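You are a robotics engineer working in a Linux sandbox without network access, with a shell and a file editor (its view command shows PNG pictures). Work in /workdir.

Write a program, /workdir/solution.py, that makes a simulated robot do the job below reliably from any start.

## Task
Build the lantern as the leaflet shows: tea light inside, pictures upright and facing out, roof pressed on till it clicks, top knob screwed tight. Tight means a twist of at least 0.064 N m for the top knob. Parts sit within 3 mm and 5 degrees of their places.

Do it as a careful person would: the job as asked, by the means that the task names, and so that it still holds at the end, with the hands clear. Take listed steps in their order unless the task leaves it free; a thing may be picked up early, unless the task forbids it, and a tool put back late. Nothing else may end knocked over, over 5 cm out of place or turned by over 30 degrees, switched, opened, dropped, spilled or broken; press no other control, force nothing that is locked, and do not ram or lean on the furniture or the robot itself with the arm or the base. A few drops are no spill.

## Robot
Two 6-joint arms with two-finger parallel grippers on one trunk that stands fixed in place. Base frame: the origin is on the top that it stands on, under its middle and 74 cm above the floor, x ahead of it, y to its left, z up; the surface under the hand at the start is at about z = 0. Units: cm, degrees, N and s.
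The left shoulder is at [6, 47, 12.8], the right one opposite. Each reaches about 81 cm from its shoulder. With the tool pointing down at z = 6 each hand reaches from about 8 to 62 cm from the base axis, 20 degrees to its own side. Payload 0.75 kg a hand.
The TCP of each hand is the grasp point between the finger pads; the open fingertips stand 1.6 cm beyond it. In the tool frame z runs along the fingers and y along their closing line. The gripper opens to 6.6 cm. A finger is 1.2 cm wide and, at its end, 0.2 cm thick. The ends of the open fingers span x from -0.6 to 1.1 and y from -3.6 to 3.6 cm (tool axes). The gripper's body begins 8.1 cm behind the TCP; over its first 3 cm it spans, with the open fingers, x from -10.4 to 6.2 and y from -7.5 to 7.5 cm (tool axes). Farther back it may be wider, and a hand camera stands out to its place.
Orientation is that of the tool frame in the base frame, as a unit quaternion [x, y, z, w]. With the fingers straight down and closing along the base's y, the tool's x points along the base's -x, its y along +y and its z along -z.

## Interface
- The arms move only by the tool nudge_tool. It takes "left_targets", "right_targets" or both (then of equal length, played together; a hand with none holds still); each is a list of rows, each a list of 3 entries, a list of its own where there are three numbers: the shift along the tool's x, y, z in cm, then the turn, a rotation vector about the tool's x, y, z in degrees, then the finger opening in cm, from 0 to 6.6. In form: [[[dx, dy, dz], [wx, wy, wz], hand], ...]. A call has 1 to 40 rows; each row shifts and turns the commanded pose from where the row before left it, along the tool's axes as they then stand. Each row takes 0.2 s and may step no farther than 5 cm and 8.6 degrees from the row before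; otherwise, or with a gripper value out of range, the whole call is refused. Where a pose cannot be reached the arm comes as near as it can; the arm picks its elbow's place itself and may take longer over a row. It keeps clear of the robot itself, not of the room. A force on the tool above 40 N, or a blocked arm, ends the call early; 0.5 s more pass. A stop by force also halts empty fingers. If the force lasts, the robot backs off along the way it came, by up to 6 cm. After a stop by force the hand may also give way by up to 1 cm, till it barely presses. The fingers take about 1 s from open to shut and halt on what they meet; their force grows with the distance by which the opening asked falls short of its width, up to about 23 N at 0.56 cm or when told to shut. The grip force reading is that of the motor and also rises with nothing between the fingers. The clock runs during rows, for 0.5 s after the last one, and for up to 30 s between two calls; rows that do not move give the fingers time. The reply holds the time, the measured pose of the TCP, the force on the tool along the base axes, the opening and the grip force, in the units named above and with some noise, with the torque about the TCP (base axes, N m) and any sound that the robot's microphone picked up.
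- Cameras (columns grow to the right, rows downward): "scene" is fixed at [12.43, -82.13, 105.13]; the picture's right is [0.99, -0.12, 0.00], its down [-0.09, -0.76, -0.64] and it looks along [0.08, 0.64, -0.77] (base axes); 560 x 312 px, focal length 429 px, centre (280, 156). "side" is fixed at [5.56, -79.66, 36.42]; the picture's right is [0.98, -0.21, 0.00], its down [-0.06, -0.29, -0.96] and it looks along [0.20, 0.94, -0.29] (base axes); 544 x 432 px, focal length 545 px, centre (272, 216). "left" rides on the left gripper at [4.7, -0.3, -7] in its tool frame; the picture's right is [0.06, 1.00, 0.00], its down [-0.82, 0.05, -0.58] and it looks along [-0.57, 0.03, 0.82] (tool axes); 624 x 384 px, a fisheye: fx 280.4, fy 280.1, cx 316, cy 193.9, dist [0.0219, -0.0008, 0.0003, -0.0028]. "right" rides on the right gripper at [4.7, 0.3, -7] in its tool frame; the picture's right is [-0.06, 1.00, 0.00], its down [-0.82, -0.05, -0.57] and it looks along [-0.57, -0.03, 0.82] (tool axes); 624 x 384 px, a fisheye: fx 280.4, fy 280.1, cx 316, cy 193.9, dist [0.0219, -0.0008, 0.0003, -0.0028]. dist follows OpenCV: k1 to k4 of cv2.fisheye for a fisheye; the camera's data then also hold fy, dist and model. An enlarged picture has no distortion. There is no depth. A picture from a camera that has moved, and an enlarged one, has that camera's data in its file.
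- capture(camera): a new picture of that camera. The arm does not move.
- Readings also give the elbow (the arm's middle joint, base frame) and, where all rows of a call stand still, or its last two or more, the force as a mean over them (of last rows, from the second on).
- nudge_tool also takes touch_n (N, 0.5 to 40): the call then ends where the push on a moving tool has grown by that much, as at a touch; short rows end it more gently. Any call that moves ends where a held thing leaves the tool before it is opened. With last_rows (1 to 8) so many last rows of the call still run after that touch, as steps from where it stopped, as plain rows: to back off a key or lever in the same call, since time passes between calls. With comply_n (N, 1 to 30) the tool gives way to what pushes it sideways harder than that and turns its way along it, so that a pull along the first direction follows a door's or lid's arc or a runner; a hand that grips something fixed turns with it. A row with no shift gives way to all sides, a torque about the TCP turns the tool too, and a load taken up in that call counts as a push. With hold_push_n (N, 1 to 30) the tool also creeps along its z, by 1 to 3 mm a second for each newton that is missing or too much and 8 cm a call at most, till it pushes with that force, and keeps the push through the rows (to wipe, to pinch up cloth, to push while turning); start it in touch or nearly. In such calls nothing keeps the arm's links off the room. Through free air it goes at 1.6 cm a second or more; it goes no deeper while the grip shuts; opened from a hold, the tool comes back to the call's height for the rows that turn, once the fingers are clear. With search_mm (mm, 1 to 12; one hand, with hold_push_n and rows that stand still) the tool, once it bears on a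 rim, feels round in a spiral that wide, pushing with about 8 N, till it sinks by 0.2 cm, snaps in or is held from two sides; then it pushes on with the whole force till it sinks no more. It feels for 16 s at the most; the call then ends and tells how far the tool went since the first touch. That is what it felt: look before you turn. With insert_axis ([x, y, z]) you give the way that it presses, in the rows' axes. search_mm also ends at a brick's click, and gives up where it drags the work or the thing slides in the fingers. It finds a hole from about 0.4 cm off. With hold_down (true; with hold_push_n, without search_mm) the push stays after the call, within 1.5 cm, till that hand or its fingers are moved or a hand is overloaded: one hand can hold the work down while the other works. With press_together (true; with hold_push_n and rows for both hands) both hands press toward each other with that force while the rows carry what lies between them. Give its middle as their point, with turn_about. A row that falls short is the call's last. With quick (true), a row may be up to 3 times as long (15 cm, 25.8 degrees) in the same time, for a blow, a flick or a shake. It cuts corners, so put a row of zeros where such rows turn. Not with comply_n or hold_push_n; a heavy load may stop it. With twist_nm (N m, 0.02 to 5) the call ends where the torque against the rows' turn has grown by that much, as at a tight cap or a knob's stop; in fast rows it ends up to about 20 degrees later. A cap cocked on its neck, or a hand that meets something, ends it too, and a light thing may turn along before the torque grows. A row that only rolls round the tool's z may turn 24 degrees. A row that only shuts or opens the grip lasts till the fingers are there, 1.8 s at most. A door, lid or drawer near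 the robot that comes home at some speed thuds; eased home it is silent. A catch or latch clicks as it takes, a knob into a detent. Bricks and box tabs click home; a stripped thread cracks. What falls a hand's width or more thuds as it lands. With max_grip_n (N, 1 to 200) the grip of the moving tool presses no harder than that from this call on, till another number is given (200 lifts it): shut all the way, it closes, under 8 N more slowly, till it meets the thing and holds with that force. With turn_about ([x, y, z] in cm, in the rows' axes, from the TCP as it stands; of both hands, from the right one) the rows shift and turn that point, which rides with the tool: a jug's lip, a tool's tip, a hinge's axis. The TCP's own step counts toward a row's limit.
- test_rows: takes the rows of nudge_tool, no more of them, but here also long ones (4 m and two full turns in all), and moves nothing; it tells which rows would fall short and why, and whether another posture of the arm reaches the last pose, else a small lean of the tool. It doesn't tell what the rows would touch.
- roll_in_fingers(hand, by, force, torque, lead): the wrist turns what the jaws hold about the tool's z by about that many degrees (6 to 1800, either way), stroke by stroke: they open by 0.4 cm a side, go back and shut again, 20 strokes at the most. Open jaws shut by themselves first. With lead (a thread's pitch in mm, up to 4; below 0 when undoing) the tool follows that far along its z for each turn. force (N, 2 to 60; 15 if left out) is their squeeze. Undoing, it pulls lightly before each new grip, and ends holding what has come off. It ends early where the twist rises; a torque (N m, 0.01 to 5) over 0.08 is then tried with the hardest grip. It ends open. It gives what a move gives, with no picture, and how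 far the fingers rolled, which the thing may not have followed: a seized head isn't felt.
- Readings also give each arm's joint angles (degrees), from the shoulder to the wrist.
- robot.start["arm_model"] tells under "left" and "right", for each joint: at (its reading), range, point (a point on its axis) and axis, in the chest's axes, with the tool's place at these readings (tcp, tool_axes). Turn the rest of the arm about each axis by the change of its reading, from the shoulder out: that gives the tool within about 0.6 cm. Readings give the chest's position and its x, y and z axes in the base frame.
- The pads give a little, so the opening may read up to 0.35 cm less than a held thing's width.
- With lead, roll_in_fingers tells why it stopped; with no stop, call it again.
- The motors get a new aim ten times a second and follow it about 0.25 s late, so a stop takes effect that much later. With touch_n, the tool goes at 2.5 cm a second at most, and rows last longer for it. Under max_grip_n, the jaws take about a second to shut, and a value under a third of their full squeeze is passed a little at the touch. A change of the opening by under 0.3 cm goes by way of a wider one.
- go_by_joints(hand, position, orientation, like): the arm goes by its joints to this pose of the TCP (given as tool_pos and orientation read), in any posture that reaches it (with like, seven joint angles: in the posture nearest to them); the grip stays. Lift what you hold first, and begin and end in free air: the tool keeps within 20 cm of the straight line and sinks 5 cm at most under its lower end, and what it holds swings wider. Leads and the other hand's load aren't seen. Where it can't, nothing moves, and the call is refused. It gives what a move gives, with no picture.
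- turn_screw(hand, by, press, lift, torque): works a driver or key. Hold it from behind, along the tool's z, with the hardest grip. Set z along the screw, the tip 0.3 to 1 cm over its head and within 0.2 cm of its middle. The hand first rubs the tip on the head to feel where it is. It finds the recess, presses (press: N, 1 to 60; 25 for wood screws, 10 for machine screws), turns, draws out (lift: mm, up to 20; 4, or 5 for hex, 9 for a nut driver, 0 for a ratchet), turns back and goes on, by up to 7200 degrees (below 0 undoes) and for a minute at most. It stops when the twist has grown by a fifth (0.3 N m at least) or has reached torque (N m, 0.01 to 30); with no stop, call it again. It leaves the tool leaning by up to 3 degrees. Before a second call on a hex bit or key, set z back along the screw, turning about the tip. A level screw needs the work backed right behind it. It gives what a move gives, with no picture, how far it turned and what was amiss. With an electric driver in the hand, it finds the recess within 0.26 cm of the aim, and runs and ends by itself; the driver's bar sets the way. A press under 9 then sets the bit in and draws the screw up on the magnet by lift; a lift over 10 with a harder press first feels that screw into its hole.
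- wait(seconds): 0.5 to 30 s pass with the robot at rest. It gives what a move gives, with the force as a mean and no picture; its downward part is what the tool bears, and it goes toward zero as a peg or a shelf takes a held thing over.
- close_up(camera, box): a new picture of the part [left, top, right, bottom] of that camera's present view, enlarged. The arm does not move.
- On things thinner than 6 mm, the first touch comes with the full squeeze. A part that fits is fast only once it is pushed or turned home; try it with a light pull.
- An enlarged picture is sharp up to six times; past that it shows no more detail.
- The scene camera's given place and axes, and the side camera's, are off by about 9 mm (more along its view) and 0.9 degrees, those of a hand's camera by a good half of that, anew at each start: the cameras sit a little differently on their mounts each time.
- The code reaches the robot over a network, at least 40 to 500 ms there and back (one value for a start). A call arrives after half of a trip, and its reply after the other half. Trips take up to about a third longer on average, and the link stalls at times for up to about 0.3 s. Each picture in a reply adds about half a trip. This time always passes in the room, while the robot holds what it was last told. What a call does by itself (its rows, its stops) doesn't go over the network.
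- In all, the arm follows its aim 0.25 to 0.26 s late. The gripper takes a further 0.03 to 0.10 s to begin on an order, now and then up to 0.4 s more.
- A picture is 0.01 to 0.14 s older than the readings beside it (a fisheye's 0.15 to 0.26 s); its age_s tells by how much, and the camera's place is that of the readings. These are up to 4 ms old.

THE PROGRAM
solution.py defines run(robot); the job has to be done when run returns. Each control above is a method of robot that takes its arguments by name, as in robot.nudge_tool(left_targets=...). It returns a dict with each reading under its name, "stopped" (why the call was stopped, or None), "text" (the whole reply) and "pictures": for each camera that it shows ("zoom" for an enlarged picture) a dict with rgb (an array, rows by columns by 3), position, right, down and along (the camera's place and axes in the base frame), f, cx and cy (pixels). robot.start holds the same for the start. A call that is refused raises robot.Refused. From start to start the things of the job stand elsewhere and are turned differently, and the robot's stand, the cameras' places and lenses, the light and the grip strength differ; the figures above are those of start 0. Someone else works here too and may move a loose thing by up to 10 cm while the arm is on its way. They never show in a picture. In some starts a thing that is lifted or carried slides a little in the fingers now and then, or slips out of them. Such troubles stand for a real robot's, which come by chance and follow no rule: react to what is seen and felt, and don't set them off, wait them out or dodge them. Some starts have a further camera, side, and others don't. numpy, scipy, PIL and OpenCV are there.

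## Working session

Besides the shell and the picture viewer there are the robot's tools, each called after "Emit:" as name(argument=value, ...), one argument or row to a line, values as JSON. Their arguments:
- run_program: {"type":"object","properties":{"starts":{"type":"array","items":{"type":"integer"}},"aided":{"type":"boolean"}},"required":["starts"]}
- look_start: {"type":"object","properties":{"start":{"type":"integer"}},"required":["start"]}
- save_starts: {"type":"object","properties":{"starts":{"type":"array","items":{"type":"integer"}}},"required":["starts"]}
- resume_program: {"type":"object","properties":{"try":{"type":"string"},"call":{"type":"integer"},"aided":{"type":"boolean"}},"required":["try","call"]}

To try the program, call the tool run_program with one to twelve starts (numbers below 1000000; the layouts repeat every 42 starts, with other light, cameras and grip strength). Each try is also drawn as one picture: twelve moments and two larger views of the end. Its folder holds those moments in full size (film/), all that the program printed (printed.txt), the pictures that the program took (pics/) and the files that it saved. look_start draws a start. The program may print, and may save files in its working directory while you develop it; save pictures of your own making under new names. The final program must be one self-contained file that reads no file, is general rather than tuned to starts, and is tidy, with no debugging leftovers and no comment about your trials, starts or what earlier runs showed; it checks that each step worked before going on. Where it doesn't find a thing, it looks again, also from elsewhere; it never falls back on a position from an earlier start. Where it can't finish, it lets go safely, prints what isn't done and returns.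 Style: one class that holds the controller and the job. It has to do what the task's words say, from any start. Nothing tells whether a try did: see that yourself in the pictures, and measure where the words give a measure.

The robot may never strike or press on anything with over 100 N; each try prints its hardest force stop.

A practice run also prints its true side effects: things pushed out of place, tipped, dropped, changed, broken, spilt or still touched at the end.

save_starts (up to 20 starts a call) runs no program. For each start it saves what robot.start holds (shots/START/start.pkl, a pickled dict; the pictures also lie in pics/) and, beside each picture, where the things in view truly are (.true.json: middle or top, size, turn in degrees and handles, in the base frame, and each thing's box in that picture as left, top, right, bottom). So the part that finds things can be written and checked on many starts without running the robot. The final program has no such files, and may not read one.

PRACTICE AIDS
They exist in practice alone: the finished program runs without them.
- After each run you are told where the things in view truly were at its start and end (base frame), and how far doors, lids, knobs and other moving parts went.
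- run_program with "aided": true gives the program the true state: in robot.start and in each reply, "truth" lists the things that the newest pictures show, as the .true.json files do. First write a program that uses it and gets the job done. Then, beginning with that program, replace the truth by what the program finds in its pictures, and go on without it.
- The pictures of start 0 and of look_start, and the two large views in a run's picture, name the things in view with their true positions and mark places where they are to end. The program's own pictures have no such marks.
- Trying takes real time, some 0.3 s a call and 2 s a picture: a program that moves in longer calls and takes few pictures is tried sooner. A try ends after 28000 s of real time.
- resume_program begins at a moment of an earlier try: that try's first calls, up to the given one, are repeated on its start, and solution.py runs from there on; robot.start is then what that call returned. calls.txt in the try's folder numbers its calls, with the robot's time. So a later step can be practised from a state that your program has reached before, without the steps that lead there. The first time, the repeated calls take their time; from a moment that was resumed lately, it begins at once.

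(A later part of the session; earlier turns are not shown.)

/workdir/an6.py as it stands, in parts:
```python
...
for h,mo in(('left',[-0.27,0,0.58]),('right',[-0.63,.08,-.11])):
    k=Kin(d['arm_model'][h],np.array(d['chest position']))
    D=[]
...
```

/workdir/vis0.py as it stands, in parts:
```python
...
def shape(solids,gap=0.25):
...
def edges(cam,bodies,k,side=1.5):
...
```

```bash
mkdir -p /workdir/src && cd /workdir && cat > src/a_head.py <<'EOF'
"""Builds the lantern: tea light, four picture panels, roof and top knob.

The arms' readings are too coarse for the grooves, so one Kalman filter holds the joint errors,
the camera mounts and the pose of every part, and is fed by fitting solid models of the parts to
the edges in the pictures. One hand works while the other one's camera watches from the side.
Lengths are in cm, poses are 4 x 4 matrices, twists are (shift, rotation vector in radians).
"""
from itertools import permutations, product
from types import SimpleNamespace as Record

import cv2
import numpy as np
from numpy.linalg import inv, norm
from scipy.spatial import ConvexHull
from scipy.spatial.transform import Rotation

DEG = np.pi / 180


# ---------------------------------------------------------------- poses and arm kinematics

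def exp(twist):
    pose = np.eye(4)
    pose[:3, :3] = cv2.Rodrigues(np.array(twist[3:], float))[0]
    pose[:3, 3] = twist[:3]
    return pose


def log(pose):
    return np.r_[pose[:3, 3], Rotation.from_matrix(pose[:3, :3]).as_rotvec()]


def shift(x=0.0, y=0.0, z=0.0):
    return exp([x, y, z, 0, 0, 0])


def turn(x=0.0, y=0.0, z=0.0):
    return exp([0, 0, 0, x * DEG, y * DEG, z * DEG])


def rigid(position, rotation):
    return exp(np.r_[position, rotation.as_rotvec()])


def apply(pose, points):
    return points @ pose[:3, :3].T + pose[:3, 3]


def adjoint(pose):
    """Matrix that takes a twist in the pose's own axes to the axes that the pose is given in."""
    axes = pose[:3, :3]
    return np.block([[axes, np.cross(pose[:3, 3], axes.T).T], [np.zeros((3, 3)), axes]])


def downward(yaw, lean=0.0):
    """Tool pointing down, its camera facing yaw; lean swings the fingers the way it faces."""
    return turn(z=yaw) @ turn(y=180 - lean)


def forward(arm, angles):
    """Tool pose, the twist of each joint (as columns) and a point on each joint's axis."""
    pose, points, axes = np.eye(4), np.empty((6, 3)), np.empty((6, 3))
    for i, (point, axis) in enumerate(zip(arm.points, arm.axes)):
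        points[i], axes[i] = apply(pose, point), pose[:3, :3] @ axis
        joint = np.eye(4)
        joint[:3, :3] = cv2.Rodrigues(axis * (angles[i] - arm.zero[i]))[0]
        joint[:3, 3] = point - joint[:3, :3] @ point
        pose = pose @ joint
    return pose @ arm.tool, np.r_[np.cross(points, axes).T, axes.T], points


def inverse(arm, goal, angles):
    """Joint angles next to the given ones that put the tool at goal, or None."""
    weights = np.array([1, 1, 1, 20, 20, 20.0])
    for _ in range(20):
        pose, twists, _ = forward(arm, angles)
        back = inv(pose)
        error = log(back @ goal) * weights
        if norm(error) < 2e-3:
            return angles
        slope = adjoint(back) @ twists * weights[:, None]
        step = np.linalg.solve(slope.T @ slope + 0.01 * np.eye(6), slope.T @ error)
        angles = angles + np.clip(step, -0.5, 0.5)
    return None


def levers(arm, angles):
    """How hard the hand's weight pulls at each joint; about 1 at the shoulder."""
    pose, twists, _ = forward(arm, angles)
    x, y, _ = apply(pose, np.array([0, 0, -8.0]))
    return twists.T @ [0, 0, -1, -y, x, 0] / 30


# ---------------------------------------------------------------- solid models of the parts

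BLACK, GREY, ORANGE, WHITE, RED, BRASS, BENCH = range(7)
UNKNOWN, HIDDEN = -1, -2


def box(x, y, z):
    return np.array(list(product(x, y, z)), float)


def square(*levels):
    return np.concatenate([box((-half, half), (-half, half), [z]) for half, z in levels])


def lathe(*levels, sides=24):
    angles = np.arange(sides) * 2 * np.pi / sides
    return np.array([[r * np.cos(a), r * np.sin(a), z] for r, z in levels for a in angles])


def rim(x, y, z, count=24):
    """Points along a level rectangle."""
    points = lathe((1, 0), sides=count)
    return points / np.abs(points).max(1, keepdims=True) * [x, y, 0] + [0, 0, z]


def model(*solids, probes=(), yaws=(0,)):
    """A part made of convex (corners, colour) solids, with sample points along its edges.

    probes are (colour, points) by which the part is spotted on the bench at any of the yaws.
    """
    planes, samples = [], []
    for corners, _ in solids:
        hull = ConvexHull(corners)
        faces = hull.equations
        face = (np.abs(faces[:, None] - faces).max(2) < 1e-5).argmax(1)
        planes.append(faces[np.unique(face)])
        for i, neighbours in enumerate(hull.neighbors):
            for opposite, j in enumerate(neighbours):
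                if j > i and face[i] != face[j]:
                    a, b = corners[np.delete(hull.simplices[i], opposite)]
                    length = norm(b - a)
                    count = int(np.ceil(4 * np.sqrt(length)))
                    samples += [np.r_[a + (k + 0.5) / count * (b - a), (b - a) / length,
                                      faces[i, :3], faces[j, :3]] for k in range(count)]
    points, runs, front, back = np.split(np.array(samples), 4, axis=1)
    corners = np.concatenate([corners for corners, _ in solids])
    middle = (corners.min(0) + corners.max(0)) / 2
    return Record(planes=np.concatenate(planes), first=np.cumsum([0] + [len(p) for p in planes[:-1]]),
                  colours=np.array([colour for _, colour in solids]), points=points, runs=runs,
                  front=front, back=back, middle=middle, radius=norm(corners - middle, axis=1).max(),
                  corners=corners, probes=probes, yaws=yaws)


FLOOR, POST_TOP, GROOVE = 1.78, 9.8, 3.83
PANEL_HEIGHT = 7.9
POST = (((3.47, 4.4), (3.47, 4.4)), ((4.04, 4.4), (3.04, 3.47)),
        ((3.04, 3.47), (4.04, 4.4)), ((3.04, 3.62), (3.04, 3.62)))
NEST = model((square((6.19, 0), (6.19, 0.39)), GREY), (square((4.97, 0.39), (4.97, 1.15)), GREY))
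FRAME = model((square((4.4, 1.15), (4.4, FLOOR)), BLACK), (lathe((2.27, FLOOR), (2.27, 2.25)), BLACK),
              *[(box(x, y, (FLOOR, POST_TOP)) * [a, b, 1], BLACK)
                for x, y in POST for a in (1, -1) for b in (1, -1)],
              probes=((BLACK, np.r_[rim(1, 1, FLOOR, 8), rim(3.3, 3.3, FLOOR)]),
                      (GREY, rim(5.5, 5.5, 0.4)), (BENCH, rim(7.2, 7.2, 0))), yaws=range(-45, 45, 15))
RACK = model((box((-1.98, 1.98), (-8.93, 8.93), (0, 0.4)), ORANGE),
             *[(box(x, (-8.55, 8.55), (0.4, 2.1)), ORANGE) for x in ((-0.7, -0.2), (0.2, 0.7))],
             probes=((ORANGE, box((-1, 0, 1), np.linspace(-8, 8, 9), [0.6])),
                     (BENCH, np.r_[rim(3.2, 10.2, 0), box((-1, 0, 1), (-10, 10), [0])])),
             yaws=range(-90, 90, 10))
PANEL = model((box((-0.15, 0.15), (-3.4, 3.4), (0, PANEL_HEIGHT)), WHITE))
LIGHT = model((lathe((1.85, 0), (1.85, 1.76)), WHITE),
              (lathe((0.27, 1.76), (0.53, 2.54), (0.34, 3.32), (0.03, 4), sides=12), BRASS),
              probes=((WHITE, lathe((1.2, 1.3), sides=12)), (BENCH, lathe((3.3, 0.9), sides=16))))
ROOF = model((square((4.9, 0), (4.9, 0.9)), RED), (square((4.74, 0.9), (1.48, 2.79)), RED),
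             (square((1.48, 2.79), (1.48, 4.5)), RED), (lathe((0.36, 4.5), (0.36, 5.5), sides=12), RED),
             probes=((RED, np.r_[rim(1, 1, 2, 8), rim(4.1, 4.1, 0.6)]), (BENCH, rim(6, 6, 0.4))),
             yaws=range(-45, 45, 15))
KNOB = model((lathe((1.29, 0), (1.29, 1.11), (0.45, 1.79)), BRASS),
             (lathe((0.45, 1.79), (0.81, 2.45), (0.6, 3.02), (0.1, 3.4), sides=16), BRASS),
             probes=((BRASS, lathe((0.6, 0.9), sides=8)), (BENCH, lathe((2.7, 0.9), sides=16))))
LEAFLET = model((np.r_[box((0, 19), (-21, 21), [0]), box([13.5], (-21, 21), [26.5])], WHITE),
                probes=((WHITE, box([0.5], np.linspace(-20, 20, 21), [1])),
                        (WHITE, box([4], np.linspace(-20, 20, 21), [8])),
                        (BENCH, box([-1.2], np.linspace(-20, 20, 21), [0])),
                        (BENCH, box([0.5], (-23, -22, 22, 23), [1]))), yaws=range(-45, 46, 3))
TRUNK = model((lathe((4.8, 0), (4.8, 9), sides=12), HIDDEN),
              (np.r_[lathe((3, 9), sides=12), lathe((3, 70), sides=12) - [15, 0, 0]], HIDDEN))
COLUMN = model((lathe((8, 0), (6, 17), sides=12), HIDDEN))

# The fingers in tool axes, shut: as they are, and padded for masking them out of pictures.
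PINCH = np.array([0.35, 0, 1.56])
FINGER = np.r_[box((-0.16, 0.88), (-0.02, 0.01), [1.56]), box((-2.18, 2), (0.56, 2.48), [-4])]
PADDED = np.r_[box((-0.5, 1.15), (-0.15, 0.3), [1.8]), box((-2.8, 2.6), (0.3, 3.2), (-4, -6.3))]
MASKS = {side: model((PADDED * [1, side, 1], HIDDEN)) for side in (1, -1)}
# Spheres (x, y, z, radius) in tool axes that cover a finger and the rest of the hand.
FINGER_BALLS = np.array([[0.35, 0.1, 1.05, 0.55], [0.3, 0.5, -0.3, 0.9], [0.2, 0.9, -2.2, 1.5],
                         [0, 1.3, -5, 2.2]])
HAND_BALLS = np.array([[0, y, -10.6, 3] for y in (-5, -2.5, 0, 2.5, 5)] + [
    [-7.6, 0, -11, 3.2], [-4, 0, -13, 3], [4.7, 0, -7.6, 1.6], [0, 0, -15, 4], [0, 0, -20, 5]])


def distance(thing, points):
    """Rough signed distance from each point to a placed model."""
    planes = thing.model.planes
    heights = apply(inv(thing.pose), points) @ planes[:, :3].T + planes[:, 3]
    return np.maximum.reduceat(heights, thing.model.first, 1).min(1)


# ---------------------------------------------------------------- pictures

# Ranges of brightness, red against blue and green against both, with the bench as the reference.
PALETTE = np.array([[(-3, -0.45), (-0.3, 0.25), (-0.1, 0.1)],
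                    [(-0.5, 0.45), (-0.2, 0.15), (-0.1, 0.1)],
                    [(-1.5, 0.6), (0.9, 3), (-0.25, 0.3)],
                    [(-0.35, 1.2), (-0.15, 0.35), (-0.1, 0.12)],
                    [(-2, 0.6), (0.35, 3), (-1, -0.15)],
                    [(-1.2, 0.8), (0.5, 3), (0.2, 1)],
                    [(-0.7, 0.4), (-0.6, -0.24), (-0.1, 0.1)]], np.float32)
LEEWAY = np.array([0.15, 0.08, 0.06], np.float32)
BENCH_RGB = np.array([95, 118, 145], np.float32)
GRID = box(np.arange(-15, 62, 0.75), np.arange(-62, 65, 0.75), [0])


def make_view(picture, gain):
    """A picture with its lens, balanced on the bench's blue (by gain where too little shows)."""
    rgb = picture["rgb"].astype(np.float32)
    pixels = rgb[::4, ::4].reshape(-1, 3)
    blue = pixels[(pixels[:, 2] > 1.15 * pixels[:, 0]) & (pixels[:, 2] > 55)]
    if len(blue) > 0.1 * len(pixels):
        gain = BENCH_RGB / np.median(blue, 0)
    smooth = cv2.GaussianBlur(rgb * gain, (0, 0), 0.7)
    red, green, blue = np.log(smooth + 15).transpose(2, 0, 1)
    tones = np.dstack([(red + green + blue) / 3 - np.log(BENCH_RGB + 15).mean(), red - blue,
                       green - (red + blue) / 2])
    axes = Rotation.from_matrix(np.c_[picture["right"], picture["down"], picture["along"]])
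    return Record(pose=rigid(picture["position"], axes), smooth=smooth, tones=tones, gain=gain,
                  focal=np.array([picture["f"], picture.get("fy", picture["f"])]),
                  centre=np.array([picture["cx"], picture["cy"]]) - 0.5, maps={},
                  fisheye=picture["dist"] if picture.get("model") == "fisheye" else None,
                  size=np.array(rgb.shape[1::-1]))


def bend(view, angle):
    return np.polyval(np.r_[view.fisheye[::-1], 1], angle ** 2)


def project(view, points):
    local = (points - view.pose[:3, 3]) @ view.pose[:3, :3]
    flat, depth = local[..., :2], local[..., 2:]
    if view.fisheye is None:
        return view.centre + view.focal * flat / np.maximum(depth, 1e-3)
    radius = norm(flat, axis=-1, keepdims=True) + 1e-9
    angle = np.minimum(np.arctan2(radius, depth), 1.5)
    return view.centre + view.focal * flat * angle * bend(view, angle) / radius


def rays(view, pixels):
    flat = (pixels - view.centre) / view.focal
    radius = norm(flat, axis=1, keepdims=True) + 1e-9
    angle = np.arctan(radius)
    if view.fisheye is not None:
        for _ in range(5):
            angle = radius / bend(view, angle)
    return np.c_[flat / radius * np.sin(angle), np.cos(angle)] @ view.pose[:3, :3].T


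def likeness(tones, colour):
    excess = tones - np.clip(tones, PALETTE[colour, :, 0], PALETTE[colour, :, 1])
    return np.exp(-0.5 * ((excess / LEEWAY) ** 2).sum(-1))


def colour_map(view, colour):
    if colour not in view.maps:
        view.maps[colour] = likeness(view.tones, colour)
    return view.maps[colour]


def lookup(image, pixels, outside=0.0):
    column, row = np.rint(np.moveaxis(pixels, -1, 0)).astype(int)
    inside = (column >= 0) & (row >= 0) & (column < image.shape[1]) & (row < image.shape[0])
    return np.where(inside, image[row * inside, column * inside], outside)


def spot(view, part):
    """(score, pose) of the places on the bench whose colours suit the part, best first."""
    colour, points = part.probes[0]
    near = GRID[norm(GRID - view.pose[:3, 3], axis=1) < 0.24 * view.focal[0] + 40 * (view.fisheye is None)]
    near = near[lookup(colour_map(view, colour), project(view, near + points.mean(0))) > 0.3]
    scores = np.ones((len(part.yaws), len(near)))
    for score, yaw in zip(scores, part.yaws):
        for colour, points in part.probes:
            alive = score > 0.15
            pixels = project(view, near[alive, None] + apply(turn(z=yaw), points))
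            score[alive] *= lookup(colour_map(view, colour), pixels, 0.3).mean(1)
    found = []
    while scores.size and scores.max() > 0.15 and len(found) < 4:
        i, j = np.unravel_index(scores.argmax(), scores.shape)
        found.append((scores[i, j], shift(*near[j]) @ turn(z=part.yaws[i])))
        scores[:, norm(near - near[j], axis=1) < part.radius + 1] = 0
    return found


def cast(things, origin, directions):
    """Depth, colour, face normal and index of the thing that each ray meets first."""
    count = len(directions)
    depth, normal = np.full(count, np.inf), np.zeros((count, 3))
    colour, owner = np.full(count, UNKNOWN), np.full(count, -1)
    for index, thing in enumerate(things):
        part = thing.model
        middle = apply(thing.pose, part.middle) - origin
        close = np.flatnonzero((directions @ middle) ** 2 > middle @ middle - part.radius ** 2)
        if not len(close):
            continue
        normals = part.planes[:, :3] @ thing.pose[:3, :3].T
        rate = directions[close] @ normals.T + 1e-12
        reach = -(normals @ (origin - thing.pose[:3, 3]) + part.planes[:, 3]) / rate
        entries = np.where(rate < 0, reach, -np.inf)
        enter = np.maximum.reduceat(entries, part.first, 1)
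        leave = np.minimum.reduceat(np.where(rate > 0, reach, np.inf), part.first, 1)
        enter[(enter > leave) | (enter < 0)] = np.inf
        nearest = enter.min(1)
        wins = nearest < depth[close]
        hit = close[wins]
        depth[hit], owner[hit], colour[hit] = nearest[wins], index, part.colours[enter[wins].argmin(1)]
        normal[hit] = normals[(entries[wins] == nearest[wins, None]).argmax(1)]
    return depth, colour, normal, owner


def outline(view, part, pose, others):
    """The part's visible edge points, their normals in the picture and the colours on both sides."""
    things = [Record(model=part, pose=pose)] + others
    origin = view.pose[:3, 3]
    sight = part.points - apply(inv(pose), origin)
    front, back = (part.front * sight).sum(1) < 0, (part.back * sight).sum(1) < 0
    pixels = project(view, apply(pose, part.points))
    run = project(view, apply(pose, part.points + 0.01 * part.runs)) - pixels
    keep = ((front != back) | (front & ((part.front * part.back).sum(1) < 0.85)))
    keep &= (pixels > 4).all(1) & (pixels < view.size - 5).all(1)
    keep &= norm(run, axis=1) * norm(sight, axis=1) > 0.002 * view.focal[0]
    pixels, run, far = pixels[keep], run[keep], norm(sight[keep], axis=1)
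    across = run[:, ::-1] * [-1, 1] / norm(run, axis=1, keepdims=True)
    depth = cast(things, origin, sight[keep] @ pose[:3, :3].T / far[:, None])[0]
    _, left, left_face, left_owner = cast(things, origin, rays(view, pixels - 1.5 * across))
    _, right, right_face, right_owner = cast(things, origin, rays(view, pixels + 1.5 * across))
    seen = (depth > far - 0.05) & ((left_owner == 0) | (right_owner == 0))
    seen &= (left != HIDDEN) & (right != HIDDEN)
    seen &= (left != right) | ((left_face * right_face).sum(1) < 0.9)
    return Record(points=part.points[keep][seen], across=across[seen], left=left[seen], right=right[seen])


def pixel_slopes(view, pose, points):
    """Pixels of a part's points, and how they move with a twist of the part."""
    pixels = project(view, apply(pose, points))
    moved = [project(view, apply(pose @ exp(1e-4 * twist), points)) for twist in np.eye(6)]
    return pixels, (np.stack(moved, 2) - pixels[..., None]) / 1e-4


def side_likeness(tones, colour, opposite):
    """How well tones suit one side of an edge; an unknown side is bench, or unlike the other side."""
    own = likeness(tones, np.where(colour == UNKNOWN, BENCH, colour)[:, None])
    unlike = 0.6 * (1 - likeness(tones, opposite[:, None]))
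    return np.where((colour == UNKNOWN)[:, None], np.maximum(own, unlike), own)


def edge_peaks(view, edge, pixels, reach):
    """Offsets and weights of the colour steps along each edge point's normal."""
    gap = 4 if view.fisheye is not None else 6
    steps = np.arange(-2 * reach - gap, 2 * reach + gap + 1) / 2
    x, y = (pixels[:, None] + steps[:, None] * edge.across[:, None]).astype(np.float32).transpose(2, 0, 1)
    tones, smooth = (cv2.remap(image, x, y, cv2.INTER_LINEAR, borderMode=cv2.BORDER_REPLICATE)
                     for image in (view.tones, view.smooth))
    slope = norm(smooth[:, gap + 2:2 - gap] - smooth[:, gap - 2:-2 - gap], axis=2)
    before, after = np.roll(slope, 1, 1), np.roll(slope, -1, 1)
    peak = (slope >= before) & (slope > after)
    peak[:, [0, -1]] = False
    fraction = 0.5 * (before - after) / np.minimum(before - 2 * slope + after, -1e-6)
    left, right = tones[:, :-2 * gap], tones[:, 2 * gap:]
    weight = peak * np.clip((norm(left - right, axis=2) - 0.05) / 0.2, 0, 1) * np.clip(slope / 8, 0, 1)
    weight *= 0.05 + side_likeness(left, edge.left, edge.right)
    weight *= 0.05 + side_likeness(right, edge.right, edge.left)
    return steps[gap:-gap] + 0.5 * np.clip(fraction, -0.5, 0.5), weight


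def rough_fit(view, part, pose, others, prior):
    """Twist of the part that best matches the colours, by a grid over what is least certain."""
    twist, root, span = np.zeros(6), np.linalg.cholesky(prior), 3.0
    while True:
        edge = outline(view, part, pose @ exp(twist), others)
        border = np.flatnonzero(edge.left != edge.right)
        if len(border) < 8:
            return twist
        border = border[::len(border) // 150 + 1]
        pixels, slopes = pixel_slopes(view, pose @ exp(twist), edge.points[border])
        _, spread, axes = np.linalg.svd(slopes.reshape(-1, 6) @ root / np.sqrt(len(border)), False)
        if span * spread[0] < 5:
            return twist
        step = max(span * spread[0] / 10, 1.5)
        counts = (np.minimum(span * spread[0], 3 * spread[:3]) / step).astype(int)
        grid = box(*[np.arange(-n, n + 1) * step / s for n, s in zip(counts, spread)])
        tries = grid @ axes[:3] @ root.T
        moved = pixels + np.einsum("nak,tk->tna", slopes, tries)
        score = np.ones(moved.shape[:2])
        for sign, sides, opposites in ((-1, edge.left, edge.right), (1, edge.right, edge.left)):
            beside = moved + sign * (1 + 0.6 * step) * edge.across[border]
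            for colour, opposite in set(zip(sides[border], opposites[border])):
                image = colour_map(view, BENCH if colour == UNKNOWN else colour)
                if colour == UNKNOWN:
                    image = np.maximum(image, 0.6 * (1 - colour_map(view, opposite)))
                these = (sides[border] == colour) & (opposites[border] == opposite)
                score[:, these] *= lookup(cv2.GaussianBlur(image, (0, 0), 0.4 * step), beside[:, these], 0.4)
        unlikely = (np.linalg.solve(root, (twist + tries).T) ** 2).sum(0)
        twist = twist + tries[(score.mean(1) - 0.004 * unlikely).argmax()]
        span /= 5


def fit(view, part, pose, others, prior):
    """Twist that lays the part's edges on the picture's, its covariance and the share of them found."""
    twist, stiffness = rough_fit(view, part, pose, others, prior), inv(prior)
    blur = 0.8 * max(1, view.focal[0] / 600) ** 0.5
    for stage, width in enumerate(blur * np.array([6, 5, 4, 3, 2.5, 2, 1.5, 1.2, 1, 1, 1])):
        if stage % 4 == 0:
            edge = outline(view, part, pose @ exp(twist), others)
        border = edge.left != edge.right
        if border.sum() < 8:
            return twist, prior, 0.0
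        pixels, slopes = pixel_slopes(view, pose @ exp(twist), edge.points)
        slopes = np.einsum("nak,na->nk", slopes, edge.across)
        widths = np.minimum(width, blur + 1.5 * np.sqrt((slopes @ prior * slopes).sum(1)))
        offsets, weights = edge_peaks(view, edge, pixels, int(3 * width + 2))
        weights = weights * np.exp(-0.5 * (offsets / widths[:, None]) ** 2)
        total = weights.sum(1) + 1e-9
        found = total / (total + 0.15)
        trust = found * np.where(border, 1, 0.4) / widths ** 2 * min(1, 120 / len(pixels))
        curvature = slopes.T @ (slopes * trust[:, None]) + stiffness
        pull = slopes.T @ (trust * (weights * offsets).sum(1) / total) - stiffness @ twist
        twist = twist + np.linalg.solve(curvature, pull)
    return twist, inv(curvature), found[border].mean() / 0.88
EOF
cat > t_spot.py <<'EOF'
import sys,pickle,json,glob,time
exec(open('src/a_head.py').read())
np.set_printoptions(suppress=True,linewidth=220,precision=2)
names={'lantern frame':FRAME,'electric tea light':LIGHT,'top knob':KNOB,'lantern roof':ROOF,'leaflet':LEAFLET}
res={n:[] for n in list(names)+['rack']};tt={n:0 for n in res}
for s in range(0,40):
    d=pickle.load(open(f'shots/{s}/start.pkl','rb'))
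    th={}
    for f in glob.glob(f'shots/{s}/pics/*.true.json'):
        for t in json.load(open(f))['things']: th[t['name']]=t
    if 'lantern frame' not in th: continue
    F=np.array(th['lantern frame']['centre'][:2])
    for c in d['pictures']:
        v=make_view(d['pictures'][c],np.ones(3,np.float32))
        for n in res:
            if n=='rack': P=[F+[5,20],F+[5,-20]];part=RACK
            elif n not in th: continue
            else:
                P=[np.array(th[n]['centre'][:2])];part=names[n]
                if n=='leaflet':a=np.radians(th[n]['yaw']+90);P=[P[0]-9.6*np.array([np.cos(a),np.sin(a)])]
            t=time.time();f=spot(v,part);tt[n]+=time.time()-t
            for sc,T in f: res[n].append((s,c,round(sc,2),round(min(norm(T[:2,3]-p) for p in P),1)))
for n,r in res.items():
    print(n,'time',round(tt[n]/150,2))
    for cs in(('left','right'),('scene',),('side',)):
        good=[x[2] for x in r if x[1] in cs and x[3]<(5 if cs[0]=='left' else 4)];bad=sorted([x for x in r if x[1] in cs and x[3]>=(5 if cs[0]=='left' else 4)],key=lambda x:-x[2])
        print('  ',cs,len(good),np.percentile(good,[10,50,90]) if good else '','bad',len(bad),[(a,float(c),float(e)) for a,b,c,e in bad[:6]])
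EOF
python3 t_spot.py
```

```text
lantern frame time 0.09
   ('left', 'right') 42 [0.16 0.26 0.44] bad 90 [(27, 0.28, 73.3), (2, 0.27, 62.5), (16, 0.25, 74.1), (25, 0.25, 67.6), (32, 0.25, 20.2), (39, 0.24, 28.8)]
   ('scene',) 35 [0.66 0.73 0.79] bad 111 [(27, 0.73, 4.5), (26, 0.55, 22.6), (7, 0.54, 26.4), (16, 0.54, 24.3), (27, 0.52, 24.0), (32, 0.52, 26.3)]
   ('side',) 38 [0.69 0.92 0.97] bad 113 [(17, 0.52, 48.6), (22, 0.48, 39.6), (5, 0.47, 17.4), (19, 0.47, 32.9), (2, 0.46, 26.3), (14, 0.46, 39.9)]
electric tea light time 0.01
   ('left', 'right') 32 [0.83 0.92 1.  ] bad 272 [(3, 0.8, 5.1), (0, 0.66, 44.8), (20, 0.66, 7.7), (19, 0.65, 29.5), (19, 0.64, 57.2), (1, 0.63, 13.5)]
   ('scene',) 29 [0.7  0.87 1.  ] bad 123 [(27, 0.97, 4.4), (17, 0.78, 31.1), (17, 0.76, 29.3), (6, 0.75, 44.4), (4, 0.74, 59.7), (17, 0.74, 12.1)]
   ('side',) 36 [0.95 1.   1.  ] bad 116 [(19, 0.76, 35.4), (0, 0.75, 19.4), (1, 0.75, 37.7), (5, 0.74, 37.0), (0, 0.72, 42.5), (15, 0.72, 7.3)]
top knob time 0.01
   ('left', 'right') 40 [0.64 0.99 1.  ] bad 115 [(18, 0.92, 7.0), (26, 0.52, 30.4), (15, 0.47, 35.8), (20, 0.47, 54.5), (38, 0.47, 20.8), (8, 0.45, 31.6)]
   ('scene',) 31 [0.54 0.86 1.  ] bad 101 [(27, 0.78, 4.2), (9, 0.75, 4.4), (20, 0.56, 16.3), (24, 0.56, 38.9), (4, 0.54, 33.5), (5, 0.54, 33.3)]
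   ('side',) 38 [0.89 1.   1.  ] bad 97 [(19, 0.51, 10.0), (0, 0.5, 4.2), (19, 0.5, 33.7), (12, 0.48, 24.1), (19, 0.47, 23.1), (16, 0.45, 44.1)]
lantern roof time 0.01
   ('left', 'right') 13 [0.29 0.8  0.96] bad 214 [(33, 0.75, 5.3), (15, 0.6, 5.1), (20, 0.38, 8.7), (13, 0.34, 24.1), (34, 0.33, 54.0), (2, 0.32, 46.9)]
   ('scene',) 29 [0.49 0.86 1.  ] bad 60 [(30, 0.78, 4.5), (19, 0.44, 5.1), (24, 0.32, 4.6), (37, 0.31, 52.3), (6, 0.3, 60.8), (19, 0.3, 70.6)]
   ('side',) 36 [0.55 0.98 1.  ] bad 58 [(17, 0.35, 50.5), (1, 0.34, 55.4), (32, 0.34, 39.8), (33, 0.33, 57.3), (18, 0.32, 54.9), (24, 0.32, 53.6)]
leaflet time 0.14
   ('left', 'right') 32 [0.21 0.43 0.57] bad 37 [(6, 0.77, 37.6), (11, 0.5, 26.2), (9, 0.49, 31.7), (28, 0.48, 28.0), (18, 0.41, 5.5), (4, 0.39, 31.2)]
   ('scene',) 20 [0.5  0.57 0.62] bad 32 [(36, 0.62, 4.9), (39, 0.54, 4.9), (22, 0.53, 5.9), (1, 0.49, 5.5), (10, 0.49, 5.7), (5, 0.43, 28.1)]
   ('side',) 16 [0.23 0.47 0.57] bad 33 [(0, 0.81, 35.0), (0, 0.59, 5.5), (0, 0.32, 68.3), (31, 0.31, 9.2), (2, 0.3, 30.8), (14, 0.3, 31.9)]
rack time 0.02
   ('left', 'right') 113 [0.34 0.55 0.69] bad 32 [(29, 0.59, 5.3), (20, 0.51, 5.5), (18, 0.48, 5.6), (27, 0.29, 5.9), (3, 0.28, 12.5), (28, 0.27, 7.4)]
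   ('scene',) 66 [0.56 0.66 0.83] bad 7 [(30, 0.67, 4.1), (16, 0.36, 5.9), (34, 0.28, 11.7), (22, 0.23, 10.1), (11, 0.19, 12.1), (5, 0.16, 13.6)]
   ('side',) 75 [0.53 0.67 0.79] bad 9 [(38, 0.35, 6.3), (34, 0.28, 12.4), (37, 0.23, 10.4), (0, 0.22, 14.3), (22, 0.2, 10.6), (14, 0.19, 9.3)]
```

```bash
cd /workdir && cat > src/b_core.py <<'EOF'


# ---------------------------------------------------------------- the controller and the job

JOINTS = [0, 1, 3, 4, 5, 6]
# Standard deviations: joint offsets, sag under load, play in the joints, camera mount.
PLAY = np.array([0.15, 0.2, 0.25, 0.3, 0.3, 0.3]) * DEG
ARM_DOUBT = np.r_[[2.5 * DEG] * 6, [2 * DEG] * 6, PLAY, [0.45] * 3, [0.4 * DEG] * 3]
OPEN, SHUT = 6.6, 0.0


def doubt(*values):
    """Standard deviations of a pose, given in cm and degrees."""
    return np.array(values) * [1, 1, 1, DEG, DEG, DEG]


class LanternBuilder:
    def __init__(self, robot):
        self.robot = robot
        self.cov = np.zeros((0, 0))
        self.things = []
        self.arms = [self.add_arm(name) for name in ("left", "right")]
        self.nest, self.frame = self.add("nest", NEST), self.add("frame", FRAME)
        self.racks = [self.add("rack", RACK) for _ in range(2)]
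        self.panels = [self.add("panel", PANEL) for _ in range(4)]
        self.light, self.roof = self.add("tea light", LIGHT), self.add("roof", ROOF)
        self.knob, self.leaflet = self.add("top knob", KNOB), self.add("leaflet", LEAFLET)
        self.body = [Record(model=TRUNK, pose=np.eye(4))] + [
            Record(model=COLUMN, pose=shift(*arm.points[1, :2])) for arm in self.arms]
        self.read(robot.start)
        for arm in self.arms:
            arm.aim = arm.read

    # ------------------------------------------------------------ the filter

    def grow(self, deviations):
        size = len(self.cov)
        self.cov = np.pad(self.cov, (0, len(deviations)))
        self.cov[size:, size:] = np.diag(np.square(deviations))
        return slice(size, len(self.cov))

    def add_arm(self, name):
        start = self.robot.start
        data = start["arm_model"][name]
        chest = rigid(start["chest position"], Rotation.from_matrix(np.transpose(start["chest axes"])))
        axes = np.array(data["axis"])[JOINTS] @ chest[:3, :3].T
        tool = chest @ rigid(data["tcp"], Rotation.from_matrix(np.transpose(data["tool_axes"])))
        view = make_view(start["pictures"][name], np.ones(3, np.float32))
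        zero = np.array(data["at"])[JOINTS] * DEG
        return Record(name=name, zero=zero, angles=zero, limits=np.array(data["range"])[JOINTS].T * DEG,
                      points=apply(chest, np.array(data["point"])[JOINTS]), tool=tool,
                      axes=axes / norm(axes, axis=1, keepdims=True), errors=np.zeros((3, 6)),
                      mount=inv(tool) @ view.pose, gain=view.gain, index=self.grow(ARM_DOUBT),
                      grip=OPEN, load=None)

    def add(self, name, part):
        thing = Record(name=name, model=part, pose=None, holder=None, index=self.grow(np.ones(6)))
        self.things.append(thing)
        return thing

    def known(self, *without):
        return [t for t in self.things if t.pose is not None and not any(t is w for w in without)]

    def other(self, arm):
        return self.arms[arm is self.arms[0]]

    def slip(self, arm, angles):
        """What the true joint angles have beyond the read ones."""
        offset, sag, play = arm.errors
        return offset + sag * levers(arm, angles) + play

    def refresh(self):
        for arm in self.arms:
            arm.pose, arm.twists, _ = forward(arm, arm.angles + self.slip(arm, arm.angles))
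            if arm.load:
                arm.load.pose = arm.pose @ arm.load.in_hand

    def read(self, reply):
        """Takes in a reply's readings; what is known of the play fades as the joints move."""
        for arm in self.arms:
            arm.read = rigid(reply[arm.name + "_tool_pos"], Rotation.from_quat(reply[arm.name + "_orientation"]))
            rough = np.array(reply[arm.name + "_joint angles"])[JOINTS] * DEG
            angles = inverse(arm, arm.read, rough)
            angles = rough if angles is None else angles
            kept = np.exp(-norm(angles - arm.angles) / (40 * DEG))
            play = slice(arm.index.start + 12, arm.index.start + 18)
            arm.errors[2] *= kept
            self.cov[play] *= kept
            self.cov[:, play] *= kept
            self.cov[play, play] += np.diag((1 - kept ** 2) * PLAY ** 2)
            arm.angles, arm.opening = angles, reply[arm.name + "_opening"]
        self.refresh()

    def adjust(self, step):
        for arm in self.arms:
            arm.errors += step[arm.index][:18].reshape(3, 6)
            arm.mount = arm.mount @ exp(step[arm.index][18:])
        for thing in self.known():
            if thing.holder:
                thing.in_hand = thing.in_hand @ exp(step[thing.index])
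            else:
                thing.pose = thing.pose @ exp(step[thing.index])
        self.refresh()

    def put(self, thing, pose, deviations, base=None):
        """Sets a thing's pose anew, with its doubt counted from the base thing's pose if given."""
        thing.pose = pose
        if thing.holder:
            thing.in_hand = inv(thing.holder.pose) @ pose
        link = np.zeros((6, len(self.cov))) if base is None else adjoint(inv(pose)) @ self.motion(base)
        shared = link @ self.cov
        self.cov[thing.index], self.cov[:, thing.index] = shared, shared.T
        self.cov[thing.index, thing.index] = shared @ link.T + np.diag(deviations ** 2)

    def loosen(self, thing, deviations):
        self.cov[thing.index, thing.index] += np.diag(deviations ** 2)

    def arm_motion(self, arm, camera=False):
        """How the tool or its camera moves in the base frame with the filter's state."""
        slopes = np.zeros((6, len(self.cov)))
        slopes[:, arm.index] = np.c_[arm.twists, arm.twists * levers(arm, arm.angles), arm.twists,
                                     adjoint(arm.pose @ arm.mount) * camera]
        return slopes

    def motion(self, thing):
        slopes = self.arm_motion(thing.holder) if thing.holder else np.zeros((6, len(self.cov)))
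        if thing.index:
            slopes[:, thing.index] = adjoint(thing.pose)
        return slopes

    # ------------------------------------------------------------ looking

    def look(self, arm, points=None, margin=25):
        """A picture from a hand's camera: all of its view, or enlarged around the points."""
        if points is None:
            picture = self.robot.capture(camera=arm.name)["pictures"][arm.name]
        else:
            arm.lens.pose = arm.pose @ arm.mount
            pixels = np.clip(project(arm.lens, points), 0, arm.lens.size)
            half = np.clip(np.ptp(pixels, axis=0).max() / 2 + margin, 55, 150)
            middle = np.clip((pixels.min(0) + pixels.max(0)) / 2, half, arm.lens.size - half)
            frame = [int(v) for v in np.r_[middle - half, middle + half]]
            picture = self.robot.close_up(camera=arm.name, box=frame)["pictures"]["zoom"]
        view = make_view(picture, arm.gain)
        view.arm, view.pose, arm.gain = arm, arm.pose @ arm.mount, view.gain
        if points is None:
            arm.lens = Record(focal=view.focal, centre=view.centre, fisheye=view.fisheye, size=view.size)
        return view

    def scenery(self, view, thing):
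        """All that may hide the thing or lie behind it."""
        masks = [Record(model=MASKS[side], pose=arm.pose @ shift(y=side * arm.opening / 2))
                 for arm in self.arms for side in (1, -1)]
        masks.append(Record(model=HAND_MASK, pose=self.other(view.arm).pose))
        return self.known(thing) + self.body + masks

    def match(self, view, thing, least=0.5, others=None):
        """Fits the thing to the view and updates the filter if enough of its edges are found."""
        arm = view.arm

        def relative():
            view.pose = arm.pose @ arm.mount
            return inv(view.pose) @ (thing.pose if thing.index else arm.pose)

        seen = relative()
        slopes = adjoint(inv(thing.pose)) @ (self.motion(thing) - self.arm_motion(arm, camera=True))
        spread = slopes @ self.cov @ slopes.T
        grain = norm(seen[:3, 3]) / min(view.focal[0], 900)
        prior = spread + np.diag(doubt(*[0.005 + 0.25 * grain] * 3, *[0.05 + 1.5 * grain] * 3) ** 2)
        others = self.scenery(view, thing) if others is None else others
        twist, left, support = fit(view, thing.model, thing.pose, others, prior)
        if support < least or twist @ np.linalg.solve(prior, twist) > 60:
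            return False
        gain = self.cov @ slopes.T @ inv(prior)
        goal = seen @ exp(spread @ np.linalg.solve(prior, twist))
        for _ in range(3):
            self.adjust(gain @ log(inv(relative()) @ goal))
        relative()
        self.cov -= gain @ (prior - left) @ gain.T
        self.cov = (self.cov + self.cov.T) / 2
        return True

    def match_fingers(self, view):
        """Finds where the camera sits from the outline of its own fingers."""
        arm = view.arm
        part = model(*[((FINGER + [0, arm.opening / 2, 0]) * [1, side, 1], BLACK) for side in (1, -1)])
        ends = part.points[:, 2] > -2
        part.points, part.runs, part.front, part.back = (
            values[ends] for values in (part.points, part.runs, part.front, part.back))
        return self.match(view, Record(name="fingers", model=part, pose=arm.pose, holder=arm, index=None), 0.6, [])

    def discover(self, view, thing, least):
        """Spots a thing that stands on the bench and confirms it by its edges."""
        thing.pose = None
        for score, pose in spot(view, thing.model):
            middle = apply(pose, thing.model.probes[0][1]).mean(0, keepdims=True)
            taken = any(distance(other, middle)[0] < 0.5 for other in self.known())
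            if score >= least and not taken:
                self.put(thing, pose, doubt(1.5, 1.5, 0.02, 0.1, 0.1, 7 if len(thing.model.yaws) > 1 else 0.1))
                if self.match(view, thing, 0.6):
                    return True
                thing.pose = None
        return False

    def read_picture(self, view, panel):
        """Turns the panel's model round, if need be, so that its picture faces +x."""
        eye = apply(inv(panel.pose), view.pose[:3, 3]) - [0, 0, 5]
        points = apply(panel.pose, box([0], np.linspace(-2.6, 2.6, 12), np.linspace(2.8, 7, 10)))
        sight = points - view.pose[:3, 3]
        owner = cast([panel] + self.scenery(view, panel), view.pose[:3, 3], sight / norm(sight, axis=1)[:, None])[3]
        shades = lookup(view.tones[..., 0], project(view, points), np.nan)[owner == 0]
        shades = shades[np.isfinite(shades)]
        clarity = abs(eye[0]) / (eye @ eye) * view.focal[0] * len(shades) / len(points)
        if len(shades) > 70 and clarity > max(panel.clarity, 1.2):
            panel.clarity, panel.contrast = clarity, np.ptp(np.percentile(shades, (8, 80)))
            if (panel.contrast > 0.15) != (eye[0] > 0):
                flip = adjoint(turn(z=180))
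                panel.pose = panel.pose @ turn(z=180)
                self.cov[panel.index] = flip @ self.cov[panel.index]
                self.cov[:, panel.index] = self.cov[:, panel.index] @ flip.T

    def take_stock(self, arm):
        """Looks from where the hand is: refines what is known and searches for the rest."""
        view = self.look(arm)
        if not arm.load:
            self.match_fingers(view)
        for thing in [self.frame, self.nest] + self.racks:
            if thing.pose is not None:
                self.match(view, thing, 0.55)
        if self.frame.pose is None and self.discover(view, self.frame, 0.45):
            self.put(self.nest, self.frame.pose, doubt(0.06, 0.06, 0.01, 0.05, 0.05, 0.5), self.frame)
            self.match(view, self.nest)
        for rack, panels in zip(self.racks, (self.panels[:2], self.panels[2:])):
            if rack.pose is None and self.discover(view, rack, 0.4):
                for panel, place in zip(panels, (-5, 5)):
                    self.put(panel, rack.pose @ shift(0, place, 0.4), doubt(0.05, 0.5, 0.03, 0.2, 1, 0.3), rack)
                    panel.clarity = 0
        for panel in self.panels:
            if panel.pose is not None and not panel.holder and self.match(view, panel, 0.55):
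                self.read_picture(view, panel)
        for thing, least in ((self.leaflet, 0.35), (self.roof, 0.45), (self.knob, 0.55), (self.light, 0.6)):
            if thing.pose is None:
                self.discover(view, thing, least)

    # ------------------------------------------------------------ moving

    def posture(self, arm, pose, seed=None):
        """Read joint angles that truly put the tool at the pose, or None if out of range."""
        if seed is None:
            wrist = apply(pose, np.array([0, 0, -20.0])) - arm.points[1]
            ahead = arm.points[4] - arm.points[1]
            swing = np.angle(complex(*wrist[:2]) / complex(*ahead[:2])) * arm.axes[0, 2]
            if norm(wrist) > 60.2:
                return None
            seed = np.r_[arm.zero[0] + swing, np.array([10, 80, 0, 80, 0]) * DEG]
        angles = inverse(arm, pose, seed)
        if angles is None:
            return None
        angles = angles - self.slip(arm, angles - self.slip(arm, angles))
        angles[5] = (angles[5] + np.pi) % (2 * np.pi) - np.pi
        return angles

    def strain(self, arm, angles):
        """A posture's cost: nought when at ease, growing toward the limits, infinite beyond."""
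        if angles is None:
            return np.inf
        low, high = arm.limits / DEG
        low[2:5], high[3] = (26, -100, 12), 100
        room = np.minimum(angles / DEG - low, high - angles / DEG) - 4
        if room.min() < 0:
            return np.inf
        return (np.maximum(0, 1 - room / [10, 10, 25, 40, 15, 15]) ** 2) @ [1, 1, 4, 1, 1, 1]

    def balls(self, arm, angles, opening):
        """Spheres that cover the hand and the forearm in a posture."""
        pose, _, joints = forward(arm, angles + self.slip(arm, angles))
        finger = FINGER_BALLS + [0, opening / 2, 0, 0]
        balls = np.r_[finger, finger * [1, -1, 1, 1], HAND_BALLS]
        forearm = np.linspace(joints[4], joints[2], 6)[1:]
        return pose, np.r_[np.c_[apply(pose, balls[:, :3]), balls[:, 3]], np.c_[forearm, [4.5] * 5]]

    def gap(self, balls, *without):
        """Least distance from the spheres to the things and the robot's fixed parts."""
        things = [thing for thing in self.known(*without) if not thing.holder]
        return min(min((distance(thing, balls[:, :3]) - balls[:, 3]).min() for thing in things + self.body[:1]),
                   min((distance(thing, balls[:-5, :3]) - balls[:-5, 3]).min() for thing in self.body[1:]))

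    @staticmethod
    def apart(balls, others):
        return (norm(balls[:, None, :3] - others[:, :3], axis=2) - balls[:, 3:] - others[:, 3]).min()

    def send(self, arm, aims, stride=2.5, rest=1, **options):
        """Leads the arm's aim through read poses in straight pieces; tells whether all rows ran."""
        rows, ends, aim = [], [], arm.aim
        for goal in aims:
            step = log(inv(aim) @ goal)
            for left in range(int(max(norm(step[:3]) / stride, norm(step[3:]) / (7 * DEG))) + 1, 0, -1):
                step = log(inv(aim) @ goal) / left
                aim = aim @ exp(step)
                rows.append([step[:3].tolist(), (step[3:] / DEG).tolist(), arm.grip])
                ends.append(aim)
        rows += [[[0, 0, 0], [0, 0, 0], arm.grip]] * rest
        ends += [aim] * rest
        for first in range(0, len(rows), 40):
            reply = self.robot.nudge_tool(**{arm.name + "_targets": rows[first:first + 40]}, **options)
            self.read(reply)
            arm.aim = ends[:first + 40][-1]
            if reply["stopped"] or "out of reach" in reply["text"] or norm((arm.aim - arm.read)[:3, 3]) > 3:
                arm.aim = arm.read
                return False
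        return True

    def move(self, arm, pose, **options):
        """Goes straight to a pose nearby, allowing for how far the arm now trails its aim."""
        angles = self.posture(arm, pose, arm.angles)
        return angles is not None and self.send(arm, [forward(arm, angles)[0] @ inv(arm.read) @ arm.aim], **options)

    def route(self, arm, angles):
        """The lowest arc through the joints to a posture that keeps clear, and its clearance."""
        partner = self.other(arm)
        partner = self.balls(partner, partner.angles, partner.opening)[1]
        shares = np.linspace(0, 1, int(np.abs(angles - arm.angles).max() / (5 * DEG)) + 6)[:, None]
        best = None
        for lift in (0, 5, 10, 16, 24, 34):
            arc = np.sin(np.pi * shares) ** 0.7 * lift * DEG * [0, -1, 0, 0, 0.6, 0]
            path = np.clip(arm.angles + shares * (angles - arm.angles) + arc, *(arm.limits + [[0.03], [-0.03]]))
            gaps = []
            for step in path:
                pose, balls = self.balls(arm, step, arm.opening)
                if arm.load:
                    corners = apply(pose @ arm.load.in_hand, arm.load.model.corners)
                    balls = np.r_[np.c_[corners, np.zeros(len(corners))], balls]
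                gaps.append(min(self.gap(balls), self.apart(balls, partner) - 1, (balls[:, 2] - balls[:, 3]).min()))
            spare = (gaps - np.minimum(3, np.interp(shares[:, 0], (0, 0.3, 0.7, 1), (gaps[0], 3, 3, gaps[-1])))).min()
            if best is None or spare > best[1] + 0.2:
                best = path[1:], spare
            if spare > -0.4:
                break
        return best

    def travel(self, arm, angles):
        path, _ = self.route(arm, angles)
        return self.send(arm, [shift(z=0.3) @ forward(arm, step)[0] for step in path], stride=3.5, rest=2)

    def set_grip(self, arm, opening, **options):
        arm.grip = opening
        self.send(arm, [], rest=3, **options)
EOF
python3 - <<'EOF'
import re
s=open('/workdir/src/a_head.py').read()
s=s.replace('''# Spheres (x, y''','''HAND_MASK = model((box((-3, 3), (-7.7, 7.7), (-13, -6.3)), HIDDEN), (box((-10.6, 6.4), (-3, 3), (-22, -6.3)), HIDDEN))
# Spheres (x, y''')
open('/workdir/src/a_head.py','w').write(s)
EOF
cat > src/c_job.py <<'EOF'

    # ------------------------------------------------------------ the job

    def survey(self):
        for arm in self.arms:
            side = np.sign(arm.points[1, 1])
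            for x, y, z, yaw, lean in ((16, 12, 24, -10, -5), (26, 16, 22, -95, 0), (14, 28, 26, 0, -12), (30, 24, 22, -150, -5), (26, 36, 24, -60, 0)):
                pose = shift(x, side * y, z) @ downward(side * yaw, lean)
                self.travel(arm, self.posture(arm, pose))
                self.take_stock(arm)

    def build(self):
        self.survey()


def run(robot):
    LanternBuilder(robot).build()
EOF
cat > src/d_dev.py <<'EOF'


# ================================================================ development only
import pickle, time, os, traceback
np.set_printoptions(suppress=True, linewidth=200, precision=2)
def tw(T): x = log(T); return np.r_[x[:3], x[3:] / DEG]
class Tap:
    def __init__(s, robot): s.robot = robot; s.start = robot.start; s.Refused = robot.Refused; s.n = 0; s.tape = [('start', {}, robot.start)]; s.truth = None; s.last = robot.start
    def __getattr__(s, name):
        def call(**kw):
            r = getattr(s.robot, name)(**kw); s.n += 1
            s.tape.append((name, kw, r))
            if 'clock' in r: s.last = r
            if r.get('truth'): s.truth = r['truth']
            extra = [l for l in r['text'].split('\n') if not l.startswith(('left_', 'right_', 'chest', 'clock', 'taken'))]
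            if extra or r['stopped']: print(f'  [{s.n}] {name}:', r['stopped'], ' | '.join(extra)[:400])
            return r
        return call
_fit = fit; LAST = {}
def fit(view, part, pose, others, prior):
    out = _fit(view, part, pose, others, prior); LAST.update(out=out, pose=pose @ exp(out[0]), others=others, prior=prior, cam=view.pose); return out
class Dev(LanternBuilder):
    shots = []; quiet = False
    def look(s, arm, *a, **k):
        v = super().look(arm, *a, **k); v.n = s.robot.n; v.marks = []; Dev.shots.append(Record(n=v.n, name=arm.name, im=np.clip(v.smooth, 0, 255).astype(np.uint8), marks=v.marks)); return v
    def match(s, view, thing, *a, **k):
        ok = super().match(view, thing, *a, **k); t, c, sup = LAST['out']
        if sup > 0:
            keep = view.pose; view.pose = LAST['cam']
            e = outline(view, thing.model, LAST['pose'], LAST['others']); view.marks.append((project(view, apply(LAST['pose'], e.points)), ok)); view.pose = keep
            if not s.quiet or not ok: print(f'   m[{view.n}] {view.arm.name[0]} f{view.focal[0]:.0f} {thing.name:9s} {"ok" if ok else "NO"} sup {sup:.2f} n {len(e.points)} chi {t @ np.linalg.solve(LAST["prior"], t):.0f}', np.r_[t[:3], t[3:] / DEG])
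        return ok
    def route(s, arm, angles):
        p, sp = super().route(arm, angles)
        if sp < -0.4: print('  route spare', arm.name, round(sp, 1))
        return p, sp
    def report(s):
        for t in s.known(): print('   ', t.name, tw(t.pose), np.sqrt(np.diag(s.cov[t.index, t.index]))[:3], *([round(t.clarity, 1), round(getattr(t, 'contrast', -1), 2)] if t.name == 'panel' else []))
        for a in s.arms: print('   ', a.name, *(a.errors / DEG), a.mount[:3, 3])
    def keep(s, tag):
        print(f'== checkpoint {tag} call {s.robot.n} clock {s.robot.last["clock"]}')
        pickle.dump({k: v for k, v in s.__dict__.items() if k != 'robot'}, open(f'ck_{tag}.pkl', 'wb'))
    def restore(s, f):
        s.__dict__.update(pickle.load(open(f, 'rb')))
        for t, m in zip(s.things, [NEST, FRAME, RACK, RACK] + [PANEL] * 4 + [LIGHT, ROOF, KNOB, LEAFLET]): t.model = m
    def dump(s):
        os.makedirs('ov', exist_ok=True)
        for v in Dev.shots:
            im = np.ascontiguousarray((255 * (v.im[..., ::-1] / 255.) ** 0.75).astype(np.uint8))
            for uv, ok in v.marks:
                for u in uv: cv2.circle(im, (int(u[0] * 8), int(u[1] * 8)), 7, (0, 255, 0) if ok else (255, 0, 255), -1, cv2.LINE_AA, 3)
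            cv2.imwrite(f'ov/{v.n:04d}_{v.name}.jpg', im, [1, 88])
        if TAPE: pickle.dump(s.robot.tape, open('tape.pkl', 'wb'))
TAPE = True
def run(robot):
    t0 = time.process_time(); s = Dev.__new__(Dev); tap = Tap(robot)
    try:
        if RESUME: s.robot = tap; s.restore(RESUME[0]); tap.n = RESUME[1]
        else: s.__init__(tap)
        script(s)
    except BaseException as e:
        print(traceback.format_exc())
        if not isinstance(e, Exception): raise
    finally:
        s.dump(); print('calls', tap.n, 'pictures', len(Dev.shots), 'cpu', round(time.process_time() - t0), 'clock', tap.last['clock'])
EOF
cat > mk.sh <<'EOF'
#!/bin/bash
cd /workdir
if [ "$1" = final ]; then cat src/a_head.py src/b_core.py src/c_job.py > solution.py
else cat src/a_head.py src/b_core.py src/c_job.py src/d_dev.py src/e_script.py > solution.py; fi
python3 -c "import ast;ast.parse(open('solution.py').read())" && wc -l solution.py
EOF
chmod +x mk.sh
cat > src/e_script.py <<'EOF'
RESUME = None
def script(s):
    s.survey(); s.report(); s.keep('survey')
EOF
./mk.sh
```

```text
862 solution.py
```

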